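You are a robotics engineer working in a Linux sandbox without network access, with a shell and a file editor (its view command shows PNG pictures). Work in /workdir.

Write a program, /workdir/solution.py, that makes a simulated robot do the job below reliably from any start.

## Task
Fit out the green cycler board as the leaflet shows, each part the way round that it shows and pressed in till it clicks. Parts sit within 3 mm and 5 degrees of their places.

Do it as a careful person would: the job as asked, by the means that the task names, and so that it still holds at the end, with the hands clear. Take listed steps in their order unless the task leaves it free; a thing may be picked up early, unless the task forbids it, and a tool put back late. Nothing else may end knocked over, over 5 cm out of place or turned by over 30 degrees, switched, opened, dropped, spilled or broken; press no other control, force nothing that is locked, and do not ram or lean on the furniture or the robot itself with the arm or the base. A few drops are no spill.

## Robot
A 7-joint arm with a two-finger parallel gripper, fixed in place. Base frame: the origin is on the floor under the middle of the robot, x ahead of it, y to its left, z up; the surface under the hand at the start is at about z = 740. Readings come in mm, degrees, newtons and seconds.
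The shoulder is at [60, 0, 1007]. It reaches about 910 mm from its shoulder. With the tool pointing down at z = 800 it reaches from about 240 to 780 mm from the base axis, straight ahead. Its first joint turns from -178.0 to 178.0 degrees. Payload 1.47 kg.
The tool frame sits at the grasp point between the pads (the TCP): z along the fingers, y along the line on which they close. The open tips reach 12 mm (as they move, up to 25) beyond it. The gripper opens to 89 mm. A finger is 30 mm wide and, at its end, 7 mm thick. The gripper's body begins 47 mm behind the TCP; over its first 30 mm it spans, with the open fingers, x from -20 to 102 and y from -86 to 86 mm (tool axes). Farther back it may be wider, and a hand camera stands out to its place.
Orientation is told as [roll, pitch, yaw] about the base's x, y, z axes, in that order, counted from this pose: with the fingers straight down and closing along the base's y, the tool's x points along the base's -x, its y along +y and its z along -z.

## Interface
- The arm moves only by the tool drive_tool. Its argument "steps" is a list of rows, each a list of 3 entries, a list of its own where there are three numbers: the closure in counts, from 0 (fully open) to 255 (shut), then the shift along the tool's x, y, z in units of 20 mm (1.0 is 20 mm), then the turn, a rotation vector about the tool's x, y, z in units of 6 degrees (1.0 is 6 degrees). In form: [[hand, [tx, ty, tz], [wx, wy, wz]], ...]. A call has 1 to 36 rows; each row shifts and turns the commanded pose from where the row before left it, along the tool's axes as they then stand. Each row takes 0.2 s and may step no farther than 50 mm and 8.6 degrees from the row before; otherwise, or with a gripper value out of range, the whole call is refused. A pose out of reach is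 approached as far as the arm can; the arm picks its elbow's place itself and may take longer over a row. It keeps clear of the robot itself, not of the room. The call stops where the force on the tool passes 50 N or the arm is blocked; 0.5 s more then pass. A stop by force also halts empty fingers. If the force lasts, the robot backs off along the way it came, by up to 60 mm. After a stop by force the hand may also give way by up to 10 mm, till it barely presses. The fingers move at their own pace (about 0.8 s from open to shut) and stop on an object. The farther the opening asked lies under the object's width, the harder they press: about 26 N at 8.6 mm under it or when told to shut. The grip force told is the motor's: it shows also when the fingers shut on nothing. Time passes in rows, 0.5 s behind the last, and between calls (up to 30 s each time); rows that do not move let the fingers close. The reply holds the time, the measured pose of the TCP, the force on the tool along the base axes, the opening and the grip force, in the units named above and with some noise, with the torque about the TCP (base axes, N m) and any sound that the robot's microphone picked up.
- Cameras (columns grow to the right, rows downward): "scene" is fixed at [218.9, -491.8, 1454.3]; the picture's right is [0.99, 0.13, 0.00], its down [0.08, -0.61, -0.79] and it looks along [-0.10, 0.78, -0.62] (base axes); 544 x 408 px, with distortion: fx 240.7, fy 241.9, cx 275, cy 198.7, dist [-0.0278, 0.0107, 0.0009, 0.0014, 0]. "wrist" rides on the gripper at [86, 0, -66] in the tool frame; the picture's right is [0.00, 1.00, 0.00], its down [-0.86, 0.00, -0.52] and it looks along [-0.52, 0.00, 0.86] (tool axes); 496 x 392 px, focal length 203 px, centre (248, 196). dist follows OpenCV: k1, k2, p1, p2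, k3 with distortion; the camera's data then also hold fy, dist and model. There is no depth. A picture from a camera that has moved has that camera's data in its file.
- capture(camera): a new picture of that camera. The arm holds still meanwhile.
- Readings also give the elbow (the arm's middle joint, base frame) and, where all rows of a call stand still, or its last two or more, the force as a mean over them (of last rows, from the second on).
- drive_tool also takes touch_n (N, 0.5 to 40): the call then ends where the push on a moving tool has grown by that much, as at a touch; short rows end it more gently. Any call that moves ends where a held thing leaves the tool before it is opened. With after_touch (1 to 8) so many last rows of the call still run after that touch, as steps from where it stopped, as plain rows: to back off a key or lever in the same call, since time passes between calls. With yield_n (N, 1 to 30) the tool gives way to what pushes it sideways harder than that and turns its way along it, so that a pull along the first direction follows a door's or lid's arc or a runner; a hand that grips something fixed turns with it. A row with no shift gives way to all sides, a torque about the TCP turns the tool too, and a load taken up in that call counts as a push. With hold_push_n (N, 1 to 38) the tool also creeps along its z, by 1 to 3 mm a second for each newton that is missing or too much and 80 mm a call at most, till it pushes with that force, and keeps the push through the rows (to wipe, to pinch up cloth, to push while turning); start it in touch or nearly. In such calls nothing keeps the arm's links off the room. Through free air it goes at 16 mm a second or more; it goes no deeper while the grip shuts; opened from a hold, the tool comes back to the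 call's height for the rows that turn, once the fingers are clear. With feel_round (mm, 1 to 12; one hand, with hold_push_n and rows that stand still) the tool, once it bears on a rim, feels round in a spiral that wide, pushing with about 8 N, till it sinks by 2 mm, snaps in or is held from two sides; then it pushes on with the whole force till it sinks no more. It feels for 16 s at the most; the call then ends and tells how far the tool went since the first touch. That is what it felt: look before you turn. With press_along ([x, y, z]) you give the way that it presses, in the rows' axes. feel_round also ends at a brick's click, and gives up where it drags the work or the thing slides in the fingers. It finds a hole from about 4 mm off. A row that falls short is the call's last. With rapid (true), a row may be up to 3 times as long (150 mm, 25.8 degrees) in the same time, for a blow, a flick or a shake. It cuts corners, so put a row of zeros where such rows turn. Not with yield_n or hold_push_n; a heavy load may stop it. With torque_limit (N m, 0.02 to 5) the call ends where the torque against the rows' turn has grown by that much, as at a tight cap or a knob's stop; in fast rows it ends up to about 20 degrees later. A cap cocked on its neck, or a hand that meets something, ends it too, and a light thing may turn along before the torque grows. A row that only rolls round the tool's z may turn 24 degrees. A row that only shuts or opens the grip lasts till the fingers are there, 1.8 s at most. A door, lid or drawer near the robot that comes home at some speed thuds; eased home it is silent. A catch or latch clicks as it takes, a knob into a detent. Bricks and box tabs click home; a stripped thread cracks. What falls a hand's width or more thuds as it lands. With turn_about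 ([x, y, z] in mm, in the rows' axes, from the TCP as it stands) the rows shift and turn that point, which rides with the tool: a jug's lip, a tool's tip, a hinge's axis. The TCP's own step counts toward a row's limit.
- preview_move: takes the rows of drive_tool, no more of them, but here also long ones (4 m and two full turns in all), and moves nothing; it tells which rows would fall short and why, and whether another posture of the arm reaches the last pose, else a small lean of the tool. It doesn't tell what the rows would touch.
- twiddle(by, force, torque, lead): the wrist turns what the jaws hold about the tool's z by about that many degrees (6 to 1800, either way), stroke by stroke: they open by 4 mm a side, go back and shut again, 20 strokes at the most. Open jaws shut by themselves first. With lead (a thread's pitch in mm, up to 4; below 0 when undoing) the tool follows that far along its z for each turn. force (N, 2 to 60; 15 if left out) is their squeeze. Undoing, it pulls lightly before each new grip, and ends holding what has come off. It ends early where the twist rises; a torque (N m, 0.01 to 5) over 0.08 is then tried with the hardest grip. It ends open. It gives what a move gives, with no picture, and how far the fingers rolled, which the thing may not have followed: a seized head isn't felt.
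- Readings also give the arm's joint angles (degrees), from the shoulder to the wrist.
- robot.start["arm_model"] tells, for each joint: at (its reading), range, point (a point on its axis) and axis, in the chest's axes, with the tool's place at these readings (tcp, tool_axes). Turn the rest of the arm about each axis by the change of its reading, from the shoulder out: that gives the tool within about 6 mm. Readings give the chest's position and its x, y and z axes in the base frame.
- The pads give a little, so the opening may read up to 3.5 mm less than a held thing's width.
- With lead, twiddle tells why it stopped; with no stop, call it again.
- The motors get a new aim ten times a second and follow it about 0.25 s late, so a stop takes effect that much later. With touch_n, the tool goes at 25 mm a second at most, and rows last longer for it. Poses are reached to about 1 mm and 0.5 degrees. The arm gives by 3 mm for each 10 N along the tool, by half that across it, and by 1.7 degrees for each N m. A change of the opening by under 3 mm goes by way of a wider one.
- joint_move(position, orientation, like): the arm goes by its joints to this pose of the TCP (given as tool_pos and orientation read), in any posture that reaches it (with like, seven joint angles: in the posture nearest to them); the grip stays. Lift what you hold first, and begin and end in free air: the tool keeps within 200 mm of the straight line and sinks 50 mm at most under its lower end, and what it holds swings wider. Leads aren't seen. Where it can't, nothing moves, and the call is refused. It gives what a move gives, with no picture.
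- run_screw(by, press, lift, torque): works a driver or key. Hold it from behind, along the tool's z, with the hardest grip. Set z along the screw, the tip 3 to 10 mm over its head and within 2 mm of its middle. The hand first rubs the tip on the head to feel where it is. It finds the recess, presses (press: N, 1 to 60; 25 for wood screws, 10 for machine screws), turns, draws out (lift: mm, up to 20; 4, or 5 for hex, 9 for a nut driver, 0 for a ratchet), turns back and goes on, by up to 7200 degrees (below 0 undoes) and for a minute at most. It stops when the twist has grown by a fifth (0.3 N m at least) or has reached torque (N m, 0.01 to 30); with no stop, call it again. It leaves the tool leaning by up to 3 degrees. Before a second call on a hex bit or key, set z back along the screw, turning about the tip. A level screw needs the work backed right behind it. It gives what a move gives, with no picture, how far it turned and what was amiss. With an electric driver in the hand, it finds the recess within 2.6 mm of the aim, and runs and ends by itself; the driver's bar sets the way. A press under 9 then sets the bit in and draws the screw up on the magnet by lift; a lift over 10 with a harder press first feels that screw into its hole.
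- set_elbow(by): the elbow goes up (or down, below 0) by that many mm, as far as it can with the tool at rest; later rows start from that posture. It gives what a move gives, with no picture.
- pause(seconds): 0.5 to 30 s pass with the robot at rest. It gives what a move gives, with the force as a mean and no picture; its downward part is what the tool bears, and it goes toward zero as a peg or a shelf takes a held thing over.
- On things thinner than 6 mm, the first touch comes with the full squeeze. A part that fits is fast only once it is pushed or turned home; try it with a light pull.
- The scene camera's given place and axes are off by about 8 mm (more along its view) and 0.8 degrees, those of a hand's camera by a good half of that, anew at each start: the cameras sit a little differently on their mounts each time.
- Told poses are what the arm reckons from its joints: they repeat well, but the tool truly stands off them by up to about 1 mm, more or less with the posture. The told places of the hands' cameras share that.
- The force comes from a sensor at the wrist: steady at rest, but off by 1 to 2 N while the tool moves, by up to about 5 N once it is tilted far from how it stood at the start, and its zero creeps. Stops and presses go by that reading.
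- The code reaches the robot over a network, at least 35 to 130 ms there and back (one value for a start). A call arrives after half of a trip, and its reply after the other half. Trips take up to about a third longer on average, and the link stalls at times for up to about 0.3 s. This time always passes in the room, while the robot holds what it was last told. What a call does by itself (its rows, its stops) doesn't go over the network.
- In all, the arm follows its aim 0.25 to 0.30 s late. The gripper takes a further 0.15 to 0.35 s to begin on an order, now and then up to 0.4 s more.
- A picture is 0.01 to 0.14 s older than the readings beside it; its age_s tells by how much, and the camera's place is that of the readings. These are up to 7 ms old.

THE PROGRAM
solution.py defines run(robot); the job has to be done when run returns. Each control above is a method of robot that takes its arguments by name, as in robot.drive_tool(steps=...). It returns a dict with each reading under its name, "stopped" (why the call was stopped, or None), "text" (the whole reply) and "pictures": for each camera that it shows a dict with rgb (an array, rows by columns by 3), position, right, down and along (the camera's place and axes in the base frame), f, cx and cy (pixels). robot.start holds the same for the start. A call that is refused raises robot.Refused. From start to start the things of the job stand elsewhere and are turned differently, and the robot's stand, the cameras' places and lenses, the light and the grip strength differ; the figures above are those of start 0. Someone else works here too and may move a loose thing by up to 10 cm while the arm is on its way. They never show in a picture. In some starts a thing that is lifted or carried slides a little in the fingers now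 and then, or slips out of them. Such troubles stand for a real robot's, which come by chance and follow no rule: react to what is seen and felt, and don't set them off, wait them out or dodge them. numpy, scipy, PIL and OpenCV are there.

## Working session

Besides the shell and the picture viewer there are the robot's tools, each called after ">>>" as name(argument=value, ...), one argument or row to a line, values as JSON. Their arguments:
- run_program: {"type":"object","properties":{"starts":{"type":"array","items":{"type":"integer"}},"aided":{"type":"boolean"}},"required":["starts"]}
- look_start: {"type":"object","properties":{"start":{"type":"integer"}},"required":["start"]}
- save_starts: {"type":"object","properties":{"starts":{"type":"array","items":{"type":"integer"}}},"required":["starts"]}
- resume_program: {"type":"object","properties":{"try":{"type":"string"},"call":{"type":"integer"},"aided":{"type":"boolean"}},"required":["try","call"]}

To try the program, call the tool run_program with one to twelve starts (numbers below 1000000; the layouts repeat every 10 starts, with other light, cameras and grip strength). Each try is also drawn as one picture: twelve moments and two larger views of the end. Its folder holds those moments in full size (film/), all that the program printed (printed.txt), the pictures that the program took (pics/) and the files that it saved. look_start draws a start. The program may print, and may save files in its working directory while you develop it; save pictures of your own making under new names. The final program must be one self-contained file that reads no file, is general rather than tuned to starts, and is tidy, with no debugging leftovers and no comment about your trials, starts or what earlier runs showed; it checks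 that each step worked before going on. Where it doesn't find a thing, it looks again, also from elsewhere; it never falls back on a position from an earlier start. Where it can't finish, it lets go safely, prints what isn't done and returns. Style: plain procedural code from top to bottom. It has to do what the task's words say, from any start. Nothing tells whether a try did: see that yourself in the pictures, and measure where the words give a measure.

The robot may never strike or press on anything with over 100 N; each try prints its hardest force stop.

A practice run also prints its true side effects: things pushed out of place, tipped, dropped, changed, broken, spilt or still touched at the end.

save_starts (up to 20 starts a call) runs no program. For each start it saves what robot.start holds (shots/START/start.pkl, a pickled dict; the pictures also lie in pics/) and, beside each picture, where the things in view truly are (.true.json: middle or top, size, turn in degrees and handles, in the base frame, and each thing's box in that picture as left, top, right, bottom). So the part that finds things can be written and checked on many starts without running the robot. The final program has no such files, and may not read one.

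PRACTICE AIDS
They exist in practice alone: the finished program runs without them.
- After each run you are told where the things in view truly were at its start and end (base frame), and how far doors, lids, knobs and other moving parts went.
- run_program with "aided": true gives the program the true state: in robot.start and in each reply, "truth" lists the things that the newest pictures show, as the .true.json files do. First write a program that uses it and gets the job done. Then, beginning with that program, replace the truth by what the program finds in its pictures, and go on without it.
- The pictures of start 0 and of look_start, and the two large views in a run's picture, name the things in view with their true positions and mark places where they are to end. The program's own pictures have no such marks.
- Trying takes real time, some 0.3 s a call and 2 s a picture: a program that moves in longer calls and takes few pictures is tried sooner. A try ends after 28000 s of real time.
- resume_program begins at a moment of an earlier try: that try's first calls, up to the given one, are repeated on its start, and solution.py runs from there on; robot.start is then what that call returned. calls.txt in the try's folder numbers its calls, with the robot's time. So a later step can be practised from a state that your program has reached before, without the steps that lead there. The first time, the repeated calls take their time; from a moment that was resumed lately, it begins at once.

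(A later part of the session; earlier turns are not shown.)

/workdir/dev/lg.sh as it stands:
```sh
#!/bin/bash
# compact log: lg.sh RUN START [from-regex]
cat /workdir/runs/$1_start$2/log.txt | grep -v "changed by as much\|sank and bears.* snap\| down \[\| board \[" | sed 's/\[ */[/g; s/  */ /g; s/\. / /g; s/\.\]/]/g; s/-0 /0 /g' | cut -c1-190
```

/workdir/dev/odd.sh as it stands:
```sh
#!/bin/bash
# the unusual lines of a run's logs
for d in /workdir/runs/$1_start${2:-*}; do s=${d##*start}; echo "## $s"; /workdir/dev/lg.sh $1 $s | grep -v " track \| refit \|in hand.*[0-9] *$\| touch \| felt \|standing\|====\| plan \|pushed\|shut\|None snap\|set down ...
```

>>> run_program(
  starts=[70,71,72,75,77],
)

```text
start 70: the program ran to its end; ended at 1279 s after 861 calls; force stops 0; side effects: none; picture: runs/048_start70/film.png
truly, at the start (base frame, mm): blue relay middle [356.0, 183.0, 758.0], turned -150.0 degrees; red fuse middle [298.0, 560.0, 744.0], turned 23.0 degrees; terminal block middle [413.0, 34.0, 753.0], turned -2.0 degrees; grey relay middle [234.0, 299.0, 758.0], turned 116.0 degrees; yellow fuse middle [429.0, 125.0, 747.0], turned -2.0 degrees; terminal block middle [702.0, 127.0, 751.0], turned -126.0 degrees; grey relay middle [269.0, 182.0, 758.0], turned 54.0 degrees; blue fuse middle [343.0, 646.0, 744.0], turned 179.0 degrees; terminal block middle [772.0, 214.0, 753.0], turned 15.0 degrees; blue relay middle [363.0, 563.0, 758.0], turned 97.0 degrees; green fuse middle [78.0, 477.0, 744.0], turned -49.0 degrees; terminal block middle [259.0, 251.0, 753.0], turned 84.0 degrees; converter module middle [623.0, 112.0, 760.0], turned -48.0 degrees; display module middle [371.0, 89.0, 750.0], turned 111.0 degrees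; red knob middle [387.0, 237.0, 764.0], turned 146.0 degrees; white knob middle [399.0, 321.0, 764.0], turned -23.0 degrees
truly, at the end (base frame, mm): blue relay middle [366.0, 391.0, 776.0], turned -45.0 degrees; red fuse middle [328.0, 354.0, 774.0], turned -45.0 degrees; terminal block middle [330.0, 285.0, 771.0], turned -45.0 degrees; grey relay middle [401.0, 356.0, 776.0], turned -45.0 degrees; yellow fuse middle [364.0, 318.0, 774.0], turned 135.0 degrees; terminal block middle [401.0, 214.0, 771.0], turned -45.0 degrees; grey relay middle [436.0, 320.0, 776.0], turned -45.0 degrees; blue fuse middle [399.0, 283.0, 774.0], turned 135.0 degrees; terminal block middle [366.0, 250.0, 771.0], turned -45.0 degrees; blue relay middle [472.0, 285.0, 776.0], turned -45.0 degrees; green fuse middle [434.0, 247.0, 774.0], turned 135.0 degrees; terminal block middle [295.0, 320.0, 771.0], turned -45.0 degrees; converter module middle [530.0, 230.0, 768.0], turned -45.0 degrees; display module middle [492.0, 192.0, 768.0], turned -45.0 degrees; red knob middle [441.0, 177.0, 772.0], turned -120.0 degrees; white knob middle [477.0, 141.0, 772.0], turned -129.0 degrees

start 71: the program ran to its end; ended at 2777 s after 1673 calls; force stops 0; side effects: none; picture: runs/048_start71/film.png
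truly, at the start (base frame, mm): blue relay middle [334.0, 633.0, 758.0], turned 33.0 degrees; red fuse middle [397.0, 209.0, 744.0], turned -90.0 degrees; terminal block middle [775.0, 19.0, 753.0], turned -172.0 degrees; grey relay middle [145.0, 472.0, 758.0], turned -175.0 degrees; yellow fuse middle [377.0, 254.0, 748.0], turned -26.0 degrees; terminal block middle [369.0, 157.0, 753.0], turned -145.0 degrees; grey relay middle [325.0, 197.0, 758.0], turned 172.0 degrees; blue fuse middle [377.0, 395.0, 748.0], turned -168.0 degrees; terminal block middle [431.0, 139.0, 753.0], turned -72.0 degrees; blue relay middle [279.0, 271.0, 758.0], turned 164.0 degrees; green fuse middle [384.0, 544.0, 744.0], turned -112.0 degrees; terminal block middle [493.0, 94.0, 753.0], turned -147.0 degrees; converter module middle [781.0, 95.0, 760.0], turned -131.0 degrees; display module middle [508.0, 16.0, 750.0], turned -59.0 degrees; red knob middle [698.0, -6.0, 765.0], turned -10.0 degrees; white knob middle [665.0, -25.0, 765.0], turned -27.0 degrees
truly, at the end (base frame, mm): blue relay middle [542.0, 285.0, 776.0], turned -45.0 degrees; red fuse middle [399.0, 354.0, 774.0], turned 135.0 degrees; terminal block middle [366.0, 320.0, 771.0], turned -45.0 degrees; grey relay middle [507.0, 320.0, 776.0], turned -45.0 degrees; yellow fuse middle [434.0, 318.0, 774.0], turned 135.0 degrees; terminal block middle [401.0, 285.0, 771.0], turned -45.0 degrees; grey relay middle [472.0, 356.0, 776.0], turned -45.0 degrees; blue fuse middle [469.0, 283.0, 774.0], turned -45.0 degrees; terminal block middle [472.0, 214.0, 771.0], turned -45.0 degrees; blue relay middle [436.0, 391.0, 776.0], turned -46.0 degrees; green fuse middle [505.0, 247.0, 774.0], turned -45.0 degrees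; terminal block middle [436.0, 250.0, 771.0], turned -45.0 degrees; converter module middle [600.0, 230.0, 768.0], turned -45.0 degrees; display module middle [563.0, 192.0, 768.0], turned -45.0 degrees; red knob middle [512.0, 177.0, 772.0], turned -127.0 degrees; white knob middle [547.0, 141.0, 772.0], turned -98.0 degrees

start 72: the program ran to its end; ended at 1295 s after 849 calls; force stops 0; side effects: none; picture: runs/048_start72/film.png
truly, at the start (base frame, mm): blue relay middle [430.0, 118.0, 758.0], turned -175.0 degrees; red fuse middle [216.0, 311.0, 744.0], turned -93.0 degrees; terminal block middle [514.0, 40.0, 753.0], turned 15.0 degrees; grey relay middle [299.0, 251.0, 758.0], turned -131.0 degrees; yellow fuse middle [169.0, 339.0, 744.0], turned -37.0 degrees; terminal block middle [484.0, 70.0, 753.0], turned -7.0 degrees; grey relay middle [337.0, 362.0, 758.0], turned 130.0 degrees; blue fuse middle [387.0, 584.0, 744.0], turned 129.0 degrees; terminal block middle [718.0, -35.0, 753.0], turned -82.0 degrees; blue relay middle [153.0, 479.0, 758.0], turned 89.0 degrees; green fuse middle [122.0, 413.0, 744.0], turned 142.0 degrees; terminal block middle [382.0, 225.0, 753.0], turned 136.0 degrees; converter module middle [699.0, 144.0, 760.0], turned -45.0 degrees; display module middle [606.0, 147.0, 752.0], turned 52.0 degrees; red knob middle [533.0, 175.0, 764.0], turned -107.0 degrees; white knob middle [499.0, 276.0, 764.0], turned -49.0 degrees
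truly, at the end (base frame, mm): blue relay middle [542.0, 285.0, 776.0], turned -45.0 degrees; red fuse middle [399.0, 353.0, 774.0], turned 135.0 degrees; terminal block middle [401.0, 285.0, 771.0], turned -45.0 degrees; grey relay middle [472.0, 356.0, 776.0], turned -45.0 degrees; yellow fuse middle [434.0, 318.0, 774.0], turned 135.0 degrees; terminal block middle [436.0, 250.0, 771.0], turned -44.0 degrees; grey relay middle [507.0, 320.0, 776.0], turned -44.0 degrees; blue fuse middle [470.0, 283.0, 774.0], turned 135.0 degrees; terminal block middle [472.0, 214.0, 771.0], turned -44.0 degrees; blue relay middle [436.0, 391.0, 776.0], turned -44.0 degrees; green fuse middle [505.0, 247.0, 774.0], turned 135.0 degrees; terminal block middle [366.0, 320.0, 771.0], turned -45.0 degrees; converter module middle [600.0, 230.0, 768.0], turned -45.0 degrees; display module middle [563.0, 193.0, 768.0], turned -45.0 degrees; red knob middle [512.0, 177.0, 772.0], turned 149.0 degrees; white knob middle [547.0, 141.0, 772.0], turned -62.0 degrees

start 75: the program ran to its end; ended at 1324 s after 795 calls; force stops 0; side effects: none; picture: runs/048_start75/film.png
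truly, at the start (base frame, mm): blue relay middle [328.0, 582.0, 758.0], turned 107.0 degrees; red fuse middle [439.0, 599.0, 744.0], turned 153.0 degrees; terminal block middle [482.0, 106.0, 751.0], turned -133.0 degrees; grey relay middle [332.0, 246.0, 758.0], turned 126.0 degrees; yellow fuse middle [442.0, 518.0, 744.0], turned 81.0 degrees; terminal block middle [843.0, 6.0, 753.0], turned 29.0 degrees; grey relay middle [172.0, 414.0, 758.0], turned -1.0 degrees; blue fuse middle [180.0, 346.0, 744.0], turned -37.0 degrees; terminal block middle [758.0, -77.0, 753.0], turned -114.0 degrees; blue relay middle [319.0, 452.0, 766.0], turned 135.0 degrees; green fuse middle [507.0, 624.0, 744.0], turned 151.0 degrees; terminal block middle [644.0, -101.0, 753.0], turned 86.0 degrees; converter module middle [643.0, 91.0, 753.0], turned -139.0 degrees; display module middle [550.0, 58.0, 750.0], turned 132.0 degrees; red knob middle [694.0, 148.0, 748.0], turned 129.0 degrees; white knob middle [528.0, 7.0, 748.0], turned -159.0 degrees
truly, at the end (base frame, mm): blue relay middle [472.0, 356.0, 776.0], turned -46.0 degrees; red fuse middle [434.0, 318.0, 774.0], turned 135.0 degrees; terminal block middle [507.0, 179.0, 771.0], turned -46.0 degrees; grey relay middle [542.0, 285.0, 776.0], turned -46.0 degrees; yellow fuse middle [469.0, 283.0, 774.0], turned 135.0 degrees; terminal block middle [436.0, 250.0, 771.0], turned -45.0 degrees; grey relay middle [507.0, 320.0, 776.0], turned -45.0 degrees; blue fuse middle [505.0, 247.0, 774.0], turned 135.0 degrees; terminal block middle [472.0, 214.0, 771.0], turned -45.0 degrees; blue relay middle [578.0, 250.0, 776.0], turned -45.0 degrees; green fuse middle [540.0, 212.0, 774.0], turned 135.0 degrees;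 terminal block middle [401.0, 285.0, 771.0], turned -45.0 degrees; converter module middle [636.0, 194.0, 768.0], turned -45.0 degrees; display module middle [598.0, 157.0, 768.0], turned -45.0 degrees; red knob middle [547.0, 141.0, 772.0], turned -5.0 degrees; white knob middle [583.0, 106.0, 772.0], turned -117.0 degrees

start 77: the program ran to its end; ended at 2075 s after 1428 calls; force stops 0; side effects: none; picture: runs/048_start77/film.png
truly, at the start (base frame, mm): blue relay middle [359.0, 387.0, 756.0], turned 44.0 degrees; red fuse middle [68.0, 385.0, 744.0], turned -43.0 degrees; terminal block middle [591.0, 113.0, 755.0], turned 134.0 degrees; grey relay middle [110.0, 354.0, 758.0], turned -42.0 degrees; yellow fuse middle [271.0, 215.0, 744.0], turned -33.0 degrees; terminal block middle [359.0, 152.0, 751.0], turned -94.0 degrees; grey relay middle [461.0, 608.0, 758.0], turned 143.0 degrees; blue fuse middle [310.0, 244.0, 747.0], turned 34.0 degrees; terminal block middle [757.0, 123.0, 753.0], turned -135.0 degrees; blue relay middle [128.0, 459.0, 758.0], turned 147.0 degrees; green fuse middle [137.0, 319.0, 744.0], turned 52.0 degrees; terminal block middle [462.0, -13.0, 753.0], turned 28.0 degrees; converter module middle [443.0, 64.0, 750.0], turned -21.0 degrees; display module middle [800.0, 148.0, 750.0], turned -26.0 degrees; red knob middle [528.0, -13.0, 765.0], turned -144.0 degrees; white knob middle [761.0, 49.0, 765.0], turned 160.0 degrees
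truly, at the end (base frame, mm): blue relay middle [507.0, 250.0, 776.0], turned -46.0 degrees; red fuse middle [363.0, 318.0, 774.0], turned 135.0 degrees; terminal block middle [401.0, 214.0, 771.0], turned -45.0 degrees; grey relay middle [436.0, 321.0, 776.0], turned -45.0 degrees; yellow fuse middle [399.0, 283.0, 774.0], turned -45.0 degrees; terminal block middle [436.0, 179.0, 771.0], turned -44.0 degrees; grey relay middle [471.0, 285.0, 776.0], turned -46.0 degrees; blue fuse middle [434.0, 248.0, 774.0], turned 135.0 degrees; terminal block middle [330.0, 285.0, 771.0], turned -45.0 degrees; blue relay middle [401.0, 356.0, 776.0], turned -45.0 degrees; green fuse middle [482.0, 230.0, 764.0], turned 135.0 degrees; terminal block middle [366.0, 250.0, 771.0], turned -45.0 degrees; converter module middle [565.0, 194.0, 768.0], turned -45.0 degrees; display module middle [528.0, 157.0, 768.0], turned -45.0 degrees; red knob middle [477.0, 141.0, 772.0], turned -72.0 degrees; white knob middle [512.0, 106.0, 772.0], turned 70.0 degrees
Not done: the green fuse at x = 25, y = -8 mm on the board.
```

```bash
cd /workdir; dev/odd.sh 048 '7[025]' 20; echo; dev/lg.sh 048 77 | awk '/step 7/{p=1} /step 8/{p=0} p' | grep -v " track \| refit " | cut -c1-160
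```

```text
## 70
 378 #38 in hand [0 0 -0.1] c0.40 e0.23 [1.7 0.5 4 ] c0.51 e0.41 [0.4 0.4 6.1] c0.52 e0.64 4.1 0 slid
 562 #49 lost yellow fuse [305 -125 44] t90 y-150
 703 #60 in hand [0 0 -0] c-1.68 e0.07 [3.7 0.3 4 ] c1.63 e0.46 [-1.8 0 10.1] c1.72 e0.75 5.5 0 slid
1278 #105 checked 17 17
1279 #105 end; cpu 154 fitted 17
## 72
1294 #106 checked 17 17
1295 #106 end; cpu 152 fitted 17
## 75
1162 #77 in hand [0 0 0] c-1.29 e0.30 [-0.6 0 4.1] c2.15 e0.74 [5 0 5.1] c1.96 e0.62 2.5 0 slid
1322 #90 checked 17 17
1324 #90 end; cpu 111 fitted 17

 736 #58 ==== step 7 green fuse
 736 #58 plan green fuse 13.0 rest [-292 -168 5] t92 y-84 tilt 2.0 0.0 [42 42] carry 2.1 press inf
 762 #60 in hand [0 -0.3 0 ] c0.53 e0.60 [-4 -0.5 4 ] c0.52 e0.75 [-1.9 -0.4 1.8] c0.52 e0.77 0.8 1 
 770 #61 plan green fuse 7.9 seat [-333 -38 22] t90 y-60 tilt 60.0 30.0 [39 39] carry 2.0 press 5.4
 806 #63 in hand [0 0.1 0 ] c1.35 e0.42 [-5.2 0.3 4 ] c1.49 e0.61 [-7.9 0.2 7.4] c1.53 e0.77 0.5 0 
 810 #63 touch [-0.2 -0.2 10.9 0.2 0.2 0 ] [0.1 0.6 0.7] 0
 816 #63 > stopped in row 10: it sank and bears again, or is held from two sides None [-0.6 0.4 1.9] 28.9
 816 #63 felt [-3.9 4.2 -0.6 2 0.1 0.1] [-0.6 0.4 1.9] 0
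 819 #63 pushed [-3.5 4.9 -1.2 2.8 -0.1 0 ] [-6 -2.1 17.7] 0
 828 #63 caught [True, True]
 833 #64 standing [-0.1 0 1.8 0 ] c0.38 e0.32
 839 #65 lost green fuse [25 -8 29] t0 y0
 856 #68 plan green fuse 11.7 seat [22 9 22] t64 y0 tilt 14.0 50.0 [39 39] carry 2.1 press 6.0
 891 #73 plan green fuse 13.9 rest [22 28 31] t116 y0 tilt 4.0 30.0 [39 39] carry 2.6 press 8.2
 916 #76 plan green fuse 8.8 seat [22 9 22] t56 y179 tilt 6.0 50.0 [39 39] carry 1.4 press 3.2
 947 #81 plan green fuse 13.9 rest [22 28 31] t117 y0 tilt 3.0 30.0 [39 39] carry 2.6 press 8.2
 978 #85 plan green fuse 13.9 rest [22 27 31] t117 y179 tilt 3.0 30.0 [39 39] carry 2.6 press 8.2
1010 #89 plan green fuse 13.9 rest [22 28 31] t117 y180 tilt 3.0 30.0 [39 39] carry 2.6 press 8.2
1041 #93 plan green fuse 13.9 rest [22 28 31] t116 y0 tilt 4.0 30.0 [39 39] carry 2.6 press 8.2
1073 #97 plan green fuse 13.8 rest [22 27 31] t117 y180 tilt 3.0 30.0 [39 39] carry 2.6 press 8.2
1104 #101 plan green fuse 13.9 rest [22 28 31] t116 y179 tilt 4.0 30.0 [39 39] carry 2.6 press 8.2
1135 #105 plan green fuse 13.9 rest [22 27 31] t116 y179 tilt 4.0 30.0 [39 39] carry 2.6 press 8.2
1790 #160 ==== step 7 green fuse
1808 #163 plan green fuse 14.1 rest [22 27 31] t116 y179 tilt 4.0 30.0 [39 39] carry 2.6 press 8.2
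1839 #167 plan green fuse 14.1 rest [22 27 31] t117 y0 tilt 3.0 30.0 [39 39] carry 2.6 press 8.2
1864 #170 plan green fuse 8.4 seat [22 9 22] t55 y0 tilt 15.0 40.0 [39 39] carry 1.5 press 3.5
1898 #175 plan green fuse 14.1 rest [22 27 31] t117 y180 tilt 3.0 30.0 [39 39] carry 2.6 press 8.2
1922 #178 plan green fuse 8.8 seat [22 9 22] t56 y180 tilt 16.0 40.0 [39 39] carry 1.8 press 4.5
1957 #183 plan green fuse 14.1 rest [22 28 31] t116 y0 tilt 4.0 30.0 [39 39] carry 2.6 press 8.2
1981 #186 plan green fuse 8.4 seat [22 9 22] t55 y0 tilt 15.0 40.0 [39 39] carry 1.5 press 3.5
2006 #190 plan green fuse 13.9 rest [22 28 31] t117 y-180 tilt 4.0 30.0 [39 39] carry 2.6 press 8.2
2031 #193 plan green fuse 8.4 seat [22 9 22] t55 y0 tilt 15.0 40.0 [39 39] carry 1.5 press 3.5
2050 #196 plan green fuse 8.7 seat [22 9 22] t55 y0 tilt 15.0 40.0 [39 39] carry 1.5 press 3.5
2074 #200 checked 16 16
2075 #200 end; cpu 218 fitted 16
```

```bash
cd /workdir; cat dev/pv.py | head -50; OMP_NUM_THREADS=1 python dev/pv.py 048_start77 3 1 63 64 65 68 69 73
```

```text
# usage: pv.py RUNDIR ncols scale n1 n2 ... ; n or n:z (zoom on fitted part)
import sys,glob; sys.path.insert(0,'/workdir/dev')
from off import *
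def load(run):
    d=sorted(glob.glob(f'/workdir/runs/{run}*'),key=len)[0]; return pickle.load(open(d+'/out.pkl','rb'))
def vw(o,n):
    c=o['views'][n]; v=SimpleNamespace(**c); v.lens=None; v.cam=v.told@o['mount']; v.depth=hand_depths(v); return v
def kind(n): return [k for k in KINDS if k.name==n][0]
if __name__=='__main__':
    o=load(sys.argv[1]); nc=int(sys.argv[2]); sc=float(sys.argv[3]); ims=[]
    W,H=int(496*sc),int(392*sc)
    for a in sys.argv[4:]:
        p=a.split(':'); n=int(p[0]); v=vw(o,n)
        if len(p)==1: im=cv2.resize(gam(v.rgb),(W,H),interpolation=cv2.INTER_AREA if sc<1 else cv2.INTER_CUBIC)
        else:
            fs=[f for f in o['fits'] if f[0]==n]
            if len(p)>3: P=apply(o['board'],[float(x) for x in p[2].split(',')]); half=float(p[3]); items=[]
            else:
                sh=kind(fs[-1][1]); P=apply(fs[-1][2],sh.body.mid); half=float(p[2]) if len(p)>2 else sh.body.half.max()+16; items=[(sh,fs[-1][2])]
            z=zoomv(v,P,half,H,items if p[1]=='z' else ()); im=np.zeros((H,W,3),'u1'); im[:,:H]=z
        cv2.putText(im,a.split(':')[0],(3,14),0,.5,(255,255,0),1); ims.append(im)
    if all(':' in a for a in sys.argv[4:]): ims=[i[:,:H] for i in ims]
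    save('a',grid(ims,nc))
```

View /tmp/a.png

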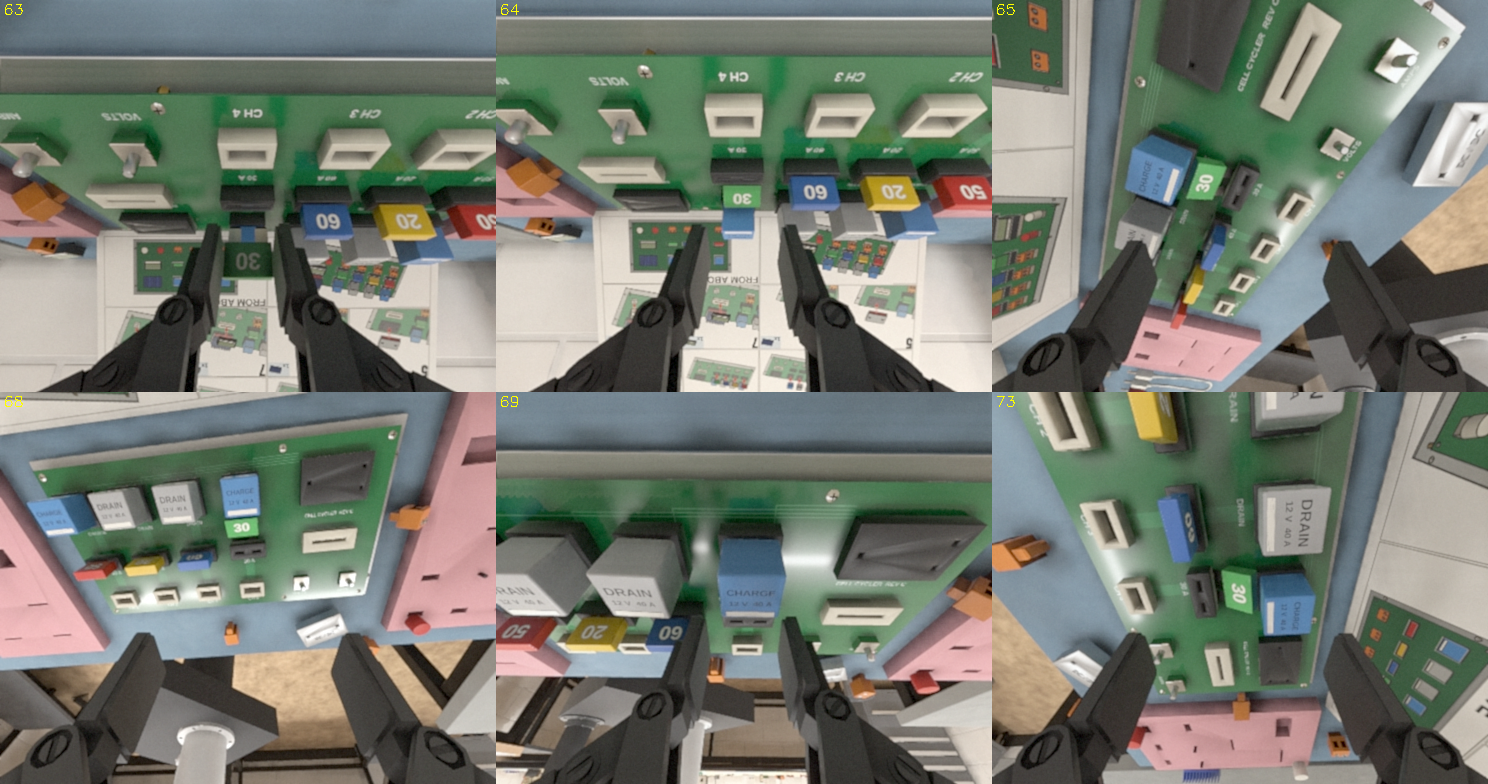

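```bash
cd /workdir; dev/lg.sh 048 77 | awk '/step 7/{p=1} /step 8/{p=0} p' | sed -n '10,34p' | cut -c1-150; echo; grep -h -B4 -A2 " caught " runs/0{2[2-9],3*,4*}_start*/log.txt | grep -v "stopped in row\|changed by as much" | sed 's/\[ */[/g; s/  */ /g; s/\. / /g; s/\.\]/]/g; s/-0 /0 /g' | cut -c1-110 | head -80
```

```text
 810 #63 touch [-0.2 -0.2 10.9 0.2 0.2 0 ] [0.1 0.6 0.7] 0
 816 #63 > stopped in row 10: it sank and bears again, or is held from two sides None [-0.6 0.4 1.9] 28.9
 816 #63 felt [-3.9 4.2 -0.6 2 0.1 0.1] [-0.6 0.4 1.9] 0
 819 #63 pushed [-3.5 4.9 -1.2 2.8 -0.1 0 ] [-6 -2.1 17.7] 0
 828 #63 caught [True, True]
 833 #64 standing [-0.1 0 1.8 0 ] c0.38 e0.32
 839 #65 lost green fuse [25 -8 29] t0 y0
 856 #68 plan green fuse 11.7 seat [22 9 22] t64 y0 tilt 14.0 50.0 [39 39] carry 2.1 press 6.0
 862 #69 track [0 0 0 0] c0.00 e0.00
 867 #70 refit green fuse 2 [22 24 32] t126 y180 c1.22 e0.67 lead 0.03
 876 #71 refit green fuse 3 [22 9 22] t56 y0 c1.09 e0.74 lead 0.08
 882 #72 refit green fuse 4 [22 27 31] t116 y0 c0.93 e0.68 lead 0.08
 891 #73 refit green fuse 5 [22 28 31] t116 y0 c0.83 e0.63 lead 0.08
 891 #73 plan green fuse 13.9 rest [22 28 31] t116 y0 tilt 4.0 30.0 [39 39] carry 2.6 press 8.2
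 899 #74 track [0 0 0 0.1] c-0.07 e0.09
 907 #75 refit green fuse 2 [22 9 22] t61 y-1 c1.10 e0.71 lead 0.06
 916 #76 refit green fuse 3 [22 9 22] t56 y179 c1.05 e0.76 lead 0.11
 916 #76 plan green fuse 8.8 seat [22 9 22] t56 y179 tilt 6.0 50.0 [39 39] carry 1.4 press 3.2
 920 #77 track [0 0 0 0.1] c-0.02 e0.02
 923 #78 refit green fuse 2 [22 26 32] t122 y179 c1.31 e0.58 lead 0.25
 931 #79 refit green fuse 3 [22 9 22] t56 y0 c1.07 e0.77 lead 0.09
 938 #80 refit green fuse 4 [22 27 32] t117 y-180 c0.92 e0.72 lead 0.07
 947 #81 refit green fuse 5 [22 28 31] t117 y0 c0.82 e0.67 lead 0.09
 947 #81 plan green fuse 13.9 rest [22 28 31] t117 y0 tilt 3.0 30.0 [39 39] carry 2.6 press 8.2
 954 #82 track [0.1 -0.1 0 0 ] c-0.03 e0.05

 813 #75 touch [0.1 -0.7 9.7 -0.1 0.2 0 ] [0.2 0.2 0.1] 0
 835 #75 felt [4.8 -5.4 6 -0.3 0.3 0 ] [0.4 0.4 -0.4] 0
 836 #75 pushed [4.8 -6.6 3.9 -0.3 0.3 0 ] [0.2 0.2 -0.6] 0
 843 #75 caught [False, False]
 858 #76 in hand [0.1 0.5 0.1] c0.60 e0.54 [-3.6 0.4 4 ] c0.64 e0.58 [-3.9 0.5 5.5] c0.61 e0.73 0.6 0 
--
 798 #72 truth [('conver', [799.0, 103.0, 762.0], -141.0, 1)]
 798 #72 in hand [0 0.3 0 ] c0.97 e0.59 [4.8 0.1 4.1] c0.78 e0.34 [3 -0.1 2.9] c0.91 e0.48 6.3 0 
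 806 #72 touch [-0.9 0.3 -1.5 -0.2 -0.1 0 ] [0.5 -0.1 -0.4] 0
 809 #72 pushed [-0.7 0.5 -6.7 -0.2 -0.2 0 ] [-1 -0.8 3.3] 0
 815 #72 caught [False, False]
 825 #72 touch [-0.6 -0.4 -1.3 0 0.2 -0.2] [0.5 -0.2 -0.3] 0
 828 #72 pushed [-0.7 0.1 -8.5 0 0.2 -0.2] [0.5 -0.2 -0.3] 0
 834 #72 caught [False, False]
 844 #73 in hand [0 0.2 0 ] c1.00 e0.56 [4.5 0.2 4.1] c0.81 e0.28 [-8.8 -0.2 10.1] c1.10 e0.50 6.1 0 
--
 882 #79 track [0 -0.1 -0.5 0.2] c0.89 e0.74
 901 #80 in hand [0 -0.3 0 ] c1.37 e0.67 [-0.9 0 4 ] c1.20 e0.30 [-5.5 -0.1 10.7] c1.41 e0.37 2.2 0 
 909 #80 touch [0.1 0 -1.3 -0.2 -0.4 -0.2] [0.7 -0.3 -0.5] 0
 911 #80 pushed [0.3 0.5 -7.3 -0.1 -0.6 -0.3] [-0.1 -0.3 2.3] 0
 918 #80 caught [False, False]
 928 #80 touch [0.5 0.1 -1.1 -0.2 -0.3 0.1] [0.5 -0.2 -0.7] 0
 930 #80 pushed [0.1 0.1 -9.3 -0.2 -0.3 0.1] [0.5 -0.3 -0.5] 0
 936 #80 caught [False, False]
 945 #81 in hand [-0.2 0.2 0 ] c1.04 e0.70 [-3.1 -0.4 4 ] c1.07 e0.59 [-7.9 -0.1 11.7] c1.11 e0.50 0.8 1 
--
1036 #95 refit heat sink 5 [-277 -7 24] t2 y-30 c0.84 e0.56 lead 0.48
1056 #96 in hand [0.1 -0.1 0 ] c0.75 e0.51 [3.7 0.2 4 ] c0.25 e0.17 [5.8 0 -1.7] c0.90 e0.55 5.5 1 
1064 #96 touch [0.3 0.5 -0.7 0.1 -0.1 0.3] [0.5 -0.3 -0.8] 0
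1067 #96 pushed [0.3 1 -6.4 0.1 -0.3 0.3] [-1.4 -1 4.6] 0
1075 #96 caught [False, False]
1080 #96 touch [0.6 -0.1 -0.7 -0.1 -0.2 0 ] [0.4 -0.2 -0.8] 0
1083 #96 pushed [0.7 0.1 -8.9 -0.1 -0.2 0 ] [0.4 -0.2 -0.6] 0
1089 #96 caught [False, False]
1096 #97 in hand [0 0.1 0 ] c0.41 e0.49 [-3.1 0.5 4 ] c-0.41 e0.41 [4.7 0.1 -0.7] c0.48 e0.55 0.9 0 
--
1124 #101 track [0.1 -0.2 0.3 0.2] c0.26 e0.66
1144 #102 in hand [0.2 -0.6 0 ] c1.11 e0.54 [-2.9 0.2 3.9] c-0.29 e0.42 [2.1 -0.6 -2.2] c1.48 e0.51 0.8 0 
1148 #102 touch [0.3 0.3 -1.1 -0.1 0.2 0 ] [0.2 0 -1.4] 0
1151 #102 pushed [0.2 0.9 -6.4 0 0.1 0 ] [-1.2 -0.7 3.8] 0
1159 #102 caught [False, False]
1168 #102 touch [0.1 0.2 -0.6 0.2 0 0 ] [0.6 -0.1 -1.5] 0
1171 #102 pushed [0.6 0.4 -8.6 0.2 0 0 ] [0.4 0.1 -1.4] 0
1178 #102 caught [False, False]
1188 #103 in hand [0 -0.3 0.1] c-0.09 e0.60 [-3 0 4] c-0.24 e0.39 [3.7 0 -5 ] c0.31 e0.44 0.8 0 
--
1234 #108 in hand [-0.1 0 -0.2] c1.17 e0.83 [2.2 -0.2 4 ] c1.09 e0.33 [-3.1 -0.2 5.5] c1.26 e0.63 4.4 0 
1242 #108 touch [0.4 0 -0.6 0 -0.2 -0.4] [0.3 0.1 -0.4] 0
1245 #108 pushed [0.7 0.3 -7 0.1 0 -0.3] [-1.6 -0.7 5.3] 0
1252 #108 caught [False, True]
1262 #108 touch [-0.4 -0.1 -0.6 -0.1 0 0 ] [0.1 0 -0.4] 0
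1264 #108 pushed [-0.8 -0.1 -9.8 -0.1 0 0 ] [0.2 0.1 -0.2] 0
1270 #108 caught [False, False]
1279 #109 in hand [0 -0.1 -0.1] c0.99 e0.81 [1.5 -0.1 4.1] c0.97 e0.42 [-11.9 -0.1 7.8] c1.22 e0.45 4.0 0 
--
1312 #113 track [-0.2 0.1 -0.6 1.2] c0.96 e0.72
1335 #114 in hand [0.1 0.4 0.1] c1.22 e0.70 [-4.4 0 3.9] c1.11 e0.52 [-7.7 -0.2 9 ] c1.25 e0.57 0.3 0 
1343 #114 touch [-0.3 -0.1 -1.5 0.1 0 0.1] [0.6 0.1 -0.3] 0
1345 #114 pushed [-0.2 0 -6.4 0.1 -0.2 0.1] [-1 -0.3 3.7] 0
1353 #114 caught [False, False]
1362 #114 touch [0.3 0 -0.7 0.2 -0.1 -0.3] [0.5 0.3 -0.3] 0
1365 #114 pushed [0.2 0 -8.4 0.2 -0.1 -0.3] [-0.1 0.2 0.8] 0
1371 #114 caught [False, False]
1379 #115 in hand [0 0 0] c1.06 e0.69 [-3.8 -0.3 4 ] c1.12 e0.41 [-8 0.1 9.4] c1.10 e0.59 0.5 0 
--
1425 #120 in hand [-0.2 0.2 -0.1] c0.72 e0.65 [-0.8 0 4 ] c0.97 e0.45 [0.5 0.1 2.6] c0.98 e0.76 2.3 0 
1433 #120 touch [-0.6 -0.5 -0.9 0 0 0.2] [1.1 -0.4 -0.9] 0
1435 #120 pushed [-0.8 0.1 -7.3 0 -0.2 0.2] [0.8 -0.3 1.4] 0
1442 #120 caught [True, False]
1449 #120 touch [-0.2 -0.1 -1.4 -0.1 0.2 0 ] [1.1 -0.4 -1.1] 0
1452 #120 pushed [-0.1 0 -8.6 -0.1 0.2 0 ] [0.8 -0.4 -1 ] 0
1458 #120 caught [False, False]
1466 #121 in hand [0.2 0.2 0 ] c1.05 e0.75 [-4 -0.1 4 ] c0.31 e0.55 [0.3 0.2 -0.1] c1.04 e0.75 0.3 1 
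--
1513 #126 in hand [0.1 0.1 0 ] c1.17 e0.87 [1.6 -0.3 4.1] c1.12 e0.46 [-10.6 0.2 10.9] c0.26 e0.53 4.1 0 
1521 #126 touch [0.2 0 -0.1 0.4 0 0.1] [1 -0.4 -1.1] 0
1524 #126 pushed [0.3 0.4 -6.4 0.4 0.1 0.1] [-0.6 -1.2 3.3] 0
1531 #126 caught [False, True]
1540 #126 touch [0.3 -0.2 -0.6 0.1 -0.2 -0.2] [1 -0.5 -1.1] 0
1543 #126 pushed [0.4 0.2 -9.2 0.1 -0.2 -0.2] [0.9 -0.4 -1.2] 0
```

```bash
cd /workdir; cat src/i_look.py; sed -n 1,88p src/d_parts.py
```

```text
# ---------------------------------------------------------------- looking

SURVEY = ((130, -140, 160), (280, -140, 30), (380, -90, 180), (380, 70, 60), (290, 190, 90), (280, 170, 200), (200, 0, -60), (-30, -140, 0),
          (-200, -140, 120), (-200, 20, 0), (-290, 190, 70), (-310, 190, -60), (-410, 90, 180), (-400, -60, 60), (-360, -140, 200))
SLIDE = 4.0


def on_board(x, y, z=0.0):
    return apply(S.board, (x, y, z))


def slanted(bearing, degrees):
    """A direction that is this far off straight down, toward a bearing in the board's frame."""
    return (S.board @ turn("z", bearing) @ turn("y", -degrees))[:3, :3] @ -UP


def viewpoints(target, way, distance, room, floor):
    """Poses of the hand, with their postures, from which the camera looks at a target along about this way; best first."""
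    bearing = np.degrees(np.arctan2(target[1], target[0]))
    tools, costs = [], []
    for lean in (0, 15, 30, 45):
        for roll in range(0, 360, 15):
            R = (turn("z", bearing) @ turn("y", -lean) @ turn("z", roll))[:3, :3] @ FINGERS_DOWN
            for slant in (8, 20, 32):
                sight = R @ (-np.sin(np.radians(slant)), 0, np.cos(np.radians(slant)))
                tool = pose(R, target - distance * sight - R @ CAMERA_IN_TOOL)
                tools.append(shift(0, 0, max(0, S.board[2, 3] + floor - tool[2, 3])) @ tool)
                sight = unit(target - apply(tools[-1], CAMERA_IN_TOOL))
                costs.append(np.degrees(np.arccos(min(sight @ way, 1))) / 10 + lean / 30 + abs(slant - 26) / 30 + (tools[-1] - tool)[2, 3] / 30)
    tools = np.array(tools)
    costs = costs + 3 * crowding(room, shift(0, 0, -12) @ tools, OPENINGS[-1], 10)
    order = np.argsort(costs)
    for chunk in np.array_split(order[np.isfinite(costs[order])], 8):
        if len(chunk):
            joints, good = postures(tools[chunk])
            yield from zip(tools[chunk][good], joints[good])


def look_at(target, way, distance, floor):
    """A view of a place, taken with the tool at least this high over the bench; None if the arm finds no way to take one."""
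    room = room_for(placed(S.loose))
    aim_opening(OPENINGS[-1])
    for tool, joints in itertools.islice(viewpoints(target, way, distance, room, floor), 6):
        if travel(tool, joints):
            return photograph()
    return None


def looks_at(target, ways, distance, floor):
    return [stage(view) for view in (look_at(target, slanted(*way), distance, floor) for way in ways) if view is not None]


def survey(turned):
    """Views of the whole bench round the board."""
    return [view for x, y, bearing in SURVEY for view in looks_at(on_board(x, y, 10), [(bearing + turned, 20)], 215, 130)]


def furnish(board, holders):
    S.board, S.holders = board, holders
    S.fixtures = [(BOARD, board)] + [(shape, board @ place) for shape, place in BACKDROP] + [(HOLDER, T) for T in holders]
    lay_ground()


def find_board(start):
    """Finds the board, and the hand camera's true place by looking at the board from several sides. Gives those views."""
    scene = start["pictures"]["scene"]
    views = [view_of(start["pictures"]["wrist"]),
             SimpleNamespace(rgb=scene["rgb"], f=scene["f"], centre=np.array([scene["cx"], scene["cy"]]) - 0.5, cam=camera_pose(scene),
                             lens=scene.get("dist"), depth=np.full(scene["rgb"].shape[:2], 1e6, np.float32))]
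    for _ in range(3):
        furnish(search_board(views, BENCH_HEIGHT, S.tool[:2, 3], 460, 5)[0], [])
        fresh = [look_at(on_board(0, -5, 22), slanted(*way), 190, 90) for way in ((90, 5), (0, 38), (180, 38), (-90, 30), (70, 35))]
        fits = [(view, *board_in_view(view, S.board)) for view in fresh if view is not None]
        good = [(view, board) for view, board, share in fits if share > 0.35]
        if len(good) >= 3:
            board, S.mount = calibrate(*zip(*good), BENCH_HEIGHT)
            furnish(board, [])
            return [stage(view) for view, _ in good]
        views += [view for view, _, _ in fits]
    return None


def rest_of(part):
    return [other for other in S.loose + S.fitted if other is not part]


def close_views(views, part):
    return views_round(views, part.shape, middle_of(part), part.shape.body.half.max() + 20, placed(rest_of(part)))


def lose(part):
    """Strikes a part off the lists, to be looked for round where it last was."""
    S.loose, S.fitted = ([other for other in parts if other is not part] for parts in (S.loose, S.fitted))
    S.traces.append(middle_of(part))
    note("lost", part.shape.name, spot(part.pose))  #DEV


def gone(part, view):
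    """Whether a view clearly shows something else where a part was."""
    borne, shown = colour_fit(close_views([view], part), part.shape, part.pose[None], False)
    return shown[0] > 1.2 * np.prod(part.shape.body.half) ** (2 / 3) and borne[0] < -0.35 * shown[0]


def review(view):
    """Strikes off the loose parts that should be in plain sight in a view and are not."""
    for part in list(S.loose):
        pixel, depth = project(view, apply(inv(view.cam), middle_of(part)))
        if in_picture(view, pixel, depth, 60) and depth < 240 and gone(part, view):
            lose(part)


def look_again(wanted):
    """Looks for missing parts: round where they last were, then, if the wanted kind is not found there, all over the bench."""
    traces, S.traces = S.traces, []
    for trace in traces:
        if missing():
            x, y = np.clip(apply(inv(S.board), trace)[:2], *np.transpose(BENCH) + [[30], [-30]])
            views = looks_at(on_board(x, y, 10), [(20, 22), (160, 22), (-90, 15)], 230, 130)
            for view in views:
                review(view)
            take_stock(views, np.clip([(x - 160, x + 160), (y - 160, y + 160)], *np.transpose(BENCH)[:, :, None]), 0.72)
    for turned in (90, 0):
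        if not any(part.shape is wanted for part in S.loose):
            views = survey(turned) + looks_at(on_board(0, 0, 22), [(turned, 20), (turned + 180, 20)], 200, 110)
            for view in views:
                review(view)
            take_stock(views, BENCH, 0.55)
    S.traces = []


def refit(part, views):
    """Works a part's pose out anew from these views, whichever way up."""
    vars(part).update(vars(locate(views, part.shape, middle_of(part), placed(rest_of(part)), [part.pose])), views=views)
    note("refit", part.shape.name, len(views), spot(part.pose), "c%.2f e%.2f lead %.2f" % (part.colour, part.edges, part.lead))  #DEV


def examine(part):
    """Looks at a part from nearby, from more sides as long as its pose is in doubt. Whether it is the part that it was taken for."""
    first, views = np.degrees(np.arctan2(*(inv(S.board) @ part.pose)[1::-1, 2])) if abs(part.pose[2, 2]) < 0.8 else 20, []
    before = middle_of(part)
    for n, bearing in enumerate((180, 0, 90, 270)):
        if (part.sure > 0.78 and part.lead > 0.1 and n != 1) or (n == 3 and part.sure < 0.6):
            break
        views += looks_at(middle_of(part), [(first + bearing, 40)], 145, 70)
        if views and gone(part, views[-1]):
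            lose(part)
            return False
        refit(part, views + best_views(part.views, middle_of(part), 5 - len(views)) if n == 0 else best_views(views + part.views[n:], middle_of(part), 5))
    if part.sure < 0.6:
        S.mistakes += [(part.shape, before), (part.shape, middle_of(part))]
        lose(part)
    return part.sure >= 0.6


def stiffness(mm, degrees):
    """Weights that hold a fit to a pose by about this much, along and about each axis of a part."""
    return np.diag(np.r_[np.ones(3) / np.square(mm), np.ones(3) / np.radians(degrees) ** 2])


def track(part, view):
    """Fits a part's pose to one more view, close to where it was. Whether that view bears it out."""
    views = close_views([view], part)
    if not views or gone(part, view):
        return False
    fit = judge(views, part.shape, refine(views, part.shape, part.pose[None], [4, 3, 2, 2, 2], (part.pose, stiffness(0.6, 1.2))))
    note("track", np.r_[(fit.pose - part.pose)[:3, 3], angle_between(fit.pose, part.pose)].round(1), "c%.2f e%.2f" % (fit.colour, fit.edges))  #DEV
    keep_fit(view, fit)  #DEV
    if fit.sure < 0.62:
        return False
    part.pose, part.views = fit.pose, [view] + part.views[:4]
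    return True


def fit_in_hand(part, view, grip):
    """Sees how a held part sits between the pads, and gives the tool's pose in the part's frame. As one view tells little along its line of
    sight, it gives two, the likelier first: as taken, and slid a little toward the fingertips. For a part that has slid far it gives a rough one."""
    shape, due, axes = part.shape, view.tool @ inv(grip), np.kron(np.eye(2), grip[:3, :3])
    part.pose = due
    views, (x, y, z), middle = close_views([view], part), view.tool[:3, :3].T, shift(middle_of(part))

    def fit_near(T, starts, mm, degrees):
        return judge(views, shape, refine(views, shape, np.array(starts), [3, 3, 2, 2, 2], (T, axes @ stiffness(mm, degrees) @ axes.T)))

    out = shift(SLIDE * z) @ due
    held = fit_near(due, [due], (0.25, 0.7, 0.25), (0.3, 1, 0.3))
    slid = fit_near(out, [shift(a * x) @ out for a in (-4, -1, 2, 5)], (2, 0.7, 0.2), (0.3, 1.2, 0.3))
    Ts = np.array([shift(a * x + b * z) @ middle @ turn(y, c) @ inv(middle) @ due for a in (-6, 0, 6) for b in (0, 5, 10) for c in (-30, -15, 0, 15, 30)])
    Ts = climb(views, shape, best_of(views, shape, Ts, 10, True), [2, 1.5, 1], np.array([np.r_[x, 0, 0, 0], np.r_[z, 0, 0, 0], np.r_[0, 0, 0, y]]))
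    far = fit_near(out, Ts, (10, 0.7, 10), (0.3, 30, 0.3))
    aside = np.linalg.norm(np.cross(middle_of(slid) - middle[:3, 3], unit(middle[:3, 3] - view.cam[:3, 3])))
    fit = slid if aside > 1.4 and slid.edges + slid.colour / 3 > held.edges + held.colour / 3 + 0.05 else held
    fit = far if far.colour > max(held.colour, slid.colour) + 0.7 else fit
    note("in hand", *["%s c%.2f e%.2f" % (((middle_of(f) - middle[:3, 3]) @ view.tool[:3, :3]).round(1), f.colour, f.edges) for f in (held, slid, far)], "%.1f" % aside, "%.0f" % angle_between(fit.pose, due), "far" if fit is far else "slid" if fit is slid else "")  #DEV
    keep_fit(view, fit)  #DEV
    keep_due(view, due)  #DEV
    part.pose, S.load = fit.pose, inv(view.tool) @ fit.pose
    return [inv(one.pose) @ view.tool for one in ([far] if fit is far else [slid, held] if fit is slid else [held, slid])]


def board_here(view):
    """The board's pose as this view has it."""
    near = cut(view, None, None, placed(S.loose + S.fitted))
    return refine([near], BOARD, S.board[None], [3, 2, 2], (S.board, stiffness((1, 1, 0.2), (0.02, 0.02, 0.05))))[0]


# ---------------------------------------------------------------- the parts

def relay(paint):
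    return [box(0, 0, 26.7, 26.7, 0, 25.8, paint), box(0, -10.5, 22.4, 3.4, 25.8, 25.8, "white"), box(0, 3.5, 19, 3.5, 25.8, 25.8, "dark print"),
            box(8, -3, 1.2, 6.5, -10, 0, "brass"), box(-8, -3, 1.2, 6.5, -10, 0, "brass"), box(0, 9, 6.5, 1.2, -10, 0, "brass")]


def fuse(paint):
    return ([box(0, 0, 28.8, 8.8, 0, 20.9, paint)] + [box(0, y, 14, 0, 8, 18, "light print") for y in (-4.4, 4.4)]
            + [box(x, 0, 8, 1.6, -11, 0, "steel") for x in (-8.4, 8.4)])


def terminal_block():
    return ([box(0, 0, 21.7, 16.7, 0, 17.8, "orange"), box(0, 0, 18, 7, -8, 0, "orange")]
            + [box(x, -8.35, 6, 0, 5, 13, "black") for x in (-5, 5)] + [disc(x, 3, 5.6, 17.8, 17.8, "steel") for x in (-5, 5)])


def converter():
    return ([box(0, 0, 57.8, 35.8, 0, 13, "steel"), box(0, -17.9, 52, 0, 1.5, 11, "red"), box(0, -8.7, 27, 5.5, 13, 13, "dark print")]
            + [box(x, 0, 4.3, 4.3, 13, 13, "black") for x in (-20, 20)] + [box(x, y, 2, 2, -7, 0, "brass") for x, y in ((-22, 0), (22, 8), (22, -8))])


def heat_sink():
    return ([box(0, 0, 56, 34, 0, 16, "navy")] + [box(x, 0, 3.6, 3.6, -7, 0, "navy") for x in (-20, 20)]
            + [box(4.95 * (k + 0.5), 0, 1.6, 6, 16, 16, "navy") for k in range(-5, 5)]
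            + [box(4.95 * (k + 0.5), 0, 1.6, 32, 16, 16, "light print") for k in range(-5, 5)])


def display():
    return [box(0, 0, 55.8, 25.8, 0, 14, "black"), box(0, 3.1, 48, 15.6, 14, 14, "screen"), box(0, -9.3, 48, 4.5, 14, 14, "white"),
            box(0, 0, 32, 2.5, -7, 0, "brass")]


def knob(paint):
    return [disc(0, 0, 19.8, 0, 17, paint), disc(0, 0, 6, 0, 0, "black")]


def marks_of(pieces, skin):
    """For each paint that stands out on a face: that paint, its skin samples, and the plain ones next to them."""
    paints, marks = np.array([b.paint if is_mark(b) else "" for b in pieces])[skin[:, 8].astype(int)], []
    for paint, face in sorted(set(zip(paints, skin[:, 7]))):
        mark = (paints == paint) & (skin[:, 7] == face)
        if paint not in ("", pieces[0].paint):
            near = np.linalg.norm(skin[:, None, :3] - skin[mark, :3], axis=2).min(1) < 4
            marks.append((paint, mark, near & (paints == "") & (skin[:, 7] == face)))
    return marks


def part_model(name, pieces, fits):
    """fits: the turns about its axis, in degrees, that leave a part looking the same."""
    body, low = pieces[0], min(b.mid[2] - b.half[2] for b in pieces)
    shape = model(pieces, name=name, fits=fits, body=body, paint=body.paint, pins=-low, height=2 * body.half[2], round=body.kind == "round")
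    shape.entry = 11 if shape.round else shape.pins
    shape.skins = [skin_samples(pieces, step) for step in (np.sqrt(np.prod(body.half) ** (2 / 3) / 9), 1.7)]
    shape.marks = marks_of(pieces, shape.skins[1])
    edges = edge_samples(shape.solids, 6)
    shape.rim = np.float32(edges[edges[:, 12] == 0, :3])
    return shape


BLUE_RELAY, GREY_RELAY = (part_model(f"{name} relay", relay(paint), (0,)) for name, paint in (("blue", "sky"), ("grey", "grey")))
FUSES = [part_model(f"{paint} fuse", fuse(paint), (0, 180)) for paint in ("red", "yellow", "blue", "green")]
TERMINAL = part_model("terminal block", terminal_block(), (0,))
CONVERTER = part_model("converter", converter(), (0,))
HEAT_SINK = part_model("heat sink", heat_sink(), (0, 180))
DISPLAY = part_model("display", display(), (0,))
KNOBS = [part_model(f"{paint} knob", knob(paint), tuple(range(0, 360, 30))) for paint in ("red", "white")]

KINDS = [BLUE_RELAY, TERMINAL, HEAT_SINK, KNOBS[0], *FUSES, DISPLAY, GREY_RELAY, CONVERTER, KNOBS[1]]

# The leaflet's steps in their order: each part with its place on the board.
STEPS = ([(shape, (x, 45, 28)) for shape, x in zip((BLUE_RELAY, GREY_RELAY, GREY_RELAY, BLUE_RELAY), COLUMNS)]
         + [(shape, (x, -8, 28.7)) for shape, x in zip(FUSES, COLUMNS)]
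         + [(TERMINAL, (x, -55, 26.4)) for x in COLUMNS]
         + [(CONVERTER, (105, 47, 24.8)), (HEAT_SINK, (105, 47, 37.9)), (DISPLAY, (105, -6, 25))]
         + [(shape, (x, -53, 24)) for shape, x in zip(KNOBS, (80, 130))])

HOLDER = model([box(0, 0, 160, 240, 0, 17, "foam")], 4)

# What stands fixed round the board, in the board's frame: the leaflet, the wall, the row of instruments and the poster behind them.
BACKDROP = [(model([box(0, 75, 422, 153, 0, 320, None)], 99), shift(0, 108.5, 1) @ turn("x", -33)),
            (model([box(0, 50, 1300, 100, 0, 480, None)], 99), shift(0, 301)),
            (model([box(-130, 50, 260, 100, 0, 110, None)], 99), shift(-421, 66)),
            (model([box(-130, 38, 260, 76, 0, 400, None)], 99), shift(-421, 226))]
BENCH = ((-492, 396), (-190, 298))
BENCH_HEIGHT = 740
```

```bash
cd /workdir; echo "caught True True:"; grep -H -B3 -A3 "caught \[True, True" runs/0*/log.txt | grep -v "stopped in row\|changed by as much" | sed 's/runs.//; s/.log.txt//; s/\[ */[/g; s/  */ /g; s/\. / /g; s/\.\]/]/g; s/-0 /0 /g' | cut -c1-120 | head -60; cat src/d_board.py | sed -n 1,30p
```

```text
caught True True:
041_start31-1058 #102 pushed [0.5 0.3 -2.2 0.1 0.1 -0.4] [-3.3 -2 10.9] 0
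041_start31:1066 #102 caught [True, True]
041_start31-1072 #103 standing [0 0 -0.3 180 ] c0.84 e0.17
041_start31-1077 #104 refit heat sink 1 [99 45 46] t165 y-178 c0.69 e0.48 lead 0.03
041_start31-1084 #105 refit heat sink 2 [105 46 31] t24 y0 c0.92 e0.67 lead 0.10
--
048_start77- 819 #63 pushed [-3.5 4.9 -1.2 2.8 -0.1 0 ] [-6 -2.1 17.7] 0
048_start77: 828 #63 caught [True, True]
048_start77- 833 #64 standing [-0.1 0 1.8 0 ] c0.38 e0.32
048_start77- 839 #65 lost green fuse [25 -8 29] t0 y0
048_start77- 856 #68 plan green fuse 11.7 seat [22 9 22] t64 y0 tilt 14.0 50.0 [39 39] carry 2.1 press 6.0


# ---------------------------------------------------------------- the board

COLUMNS = (-125, -75, -25, 25)
HEIGHT_TRUST = 5


def board_pieces():
    pieces = [box(0, 0, 309.6, 159.6, 14.4, 16, "board"), box(0, 0, 329.5, 174, 0, 5.5, "steel")]
    for x in COLUMNS:
        pieces += [box(x, 45, 30.6, 30.6, 16, 27.2, "black"), box(x, -8, 35.6, 14.8, 16, 28.2, "black"), box(x, -55, 26.2, 18.4, 16, 25.2, "white"),
                   box(x, -55, 18.5, 8, 25.2, 25.2, "black"), box(x, 54, 7.5, 2, 27.2, 27.2, "black")]
        pieces += [box(x + 8 * s, 42, 2, 7.5, 27.2, 27.2, "black") for s in (1, -1)]
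        pieces += [box(x + 8.5 * s, -8, 8.8, 2.7, 28.2, 28.2, "black") for s in (1, -1)]
    pieces += [box(105, 47, 57.6, 35.7, 16, 24.2, "black"), box(105, -6, 50.3, 20.3, 16, 24.3, "white"), box(105, -6, 33, 3.2, 24.3, 24.3, "black")]
    for x in (80, 130):
        pieces += [box(x, -53, 16.3, 16.3, 16, 23.1, "steel"), disc(x, -53, 5.4, 23.1, 34, "steel")]
    return pieces


BOARD = model(board_pieces(), 3)
ROUGH_BOARD = model([b for b in board_pieces() if not is_mark(b) and b.kind == "box"], 7)


def from_above(view, points, image):
    """What a picture shows at these places in the room, and whether it shows them at all."""
    local = apply(inv(view.cam), points)
    if view.lens is not None:
        r2 = ((local[..., :2] / np.maximum(local[..., 2:], 1e-3)) ** 2).sum(-1, keepdims=True).clip(0, 4)
```

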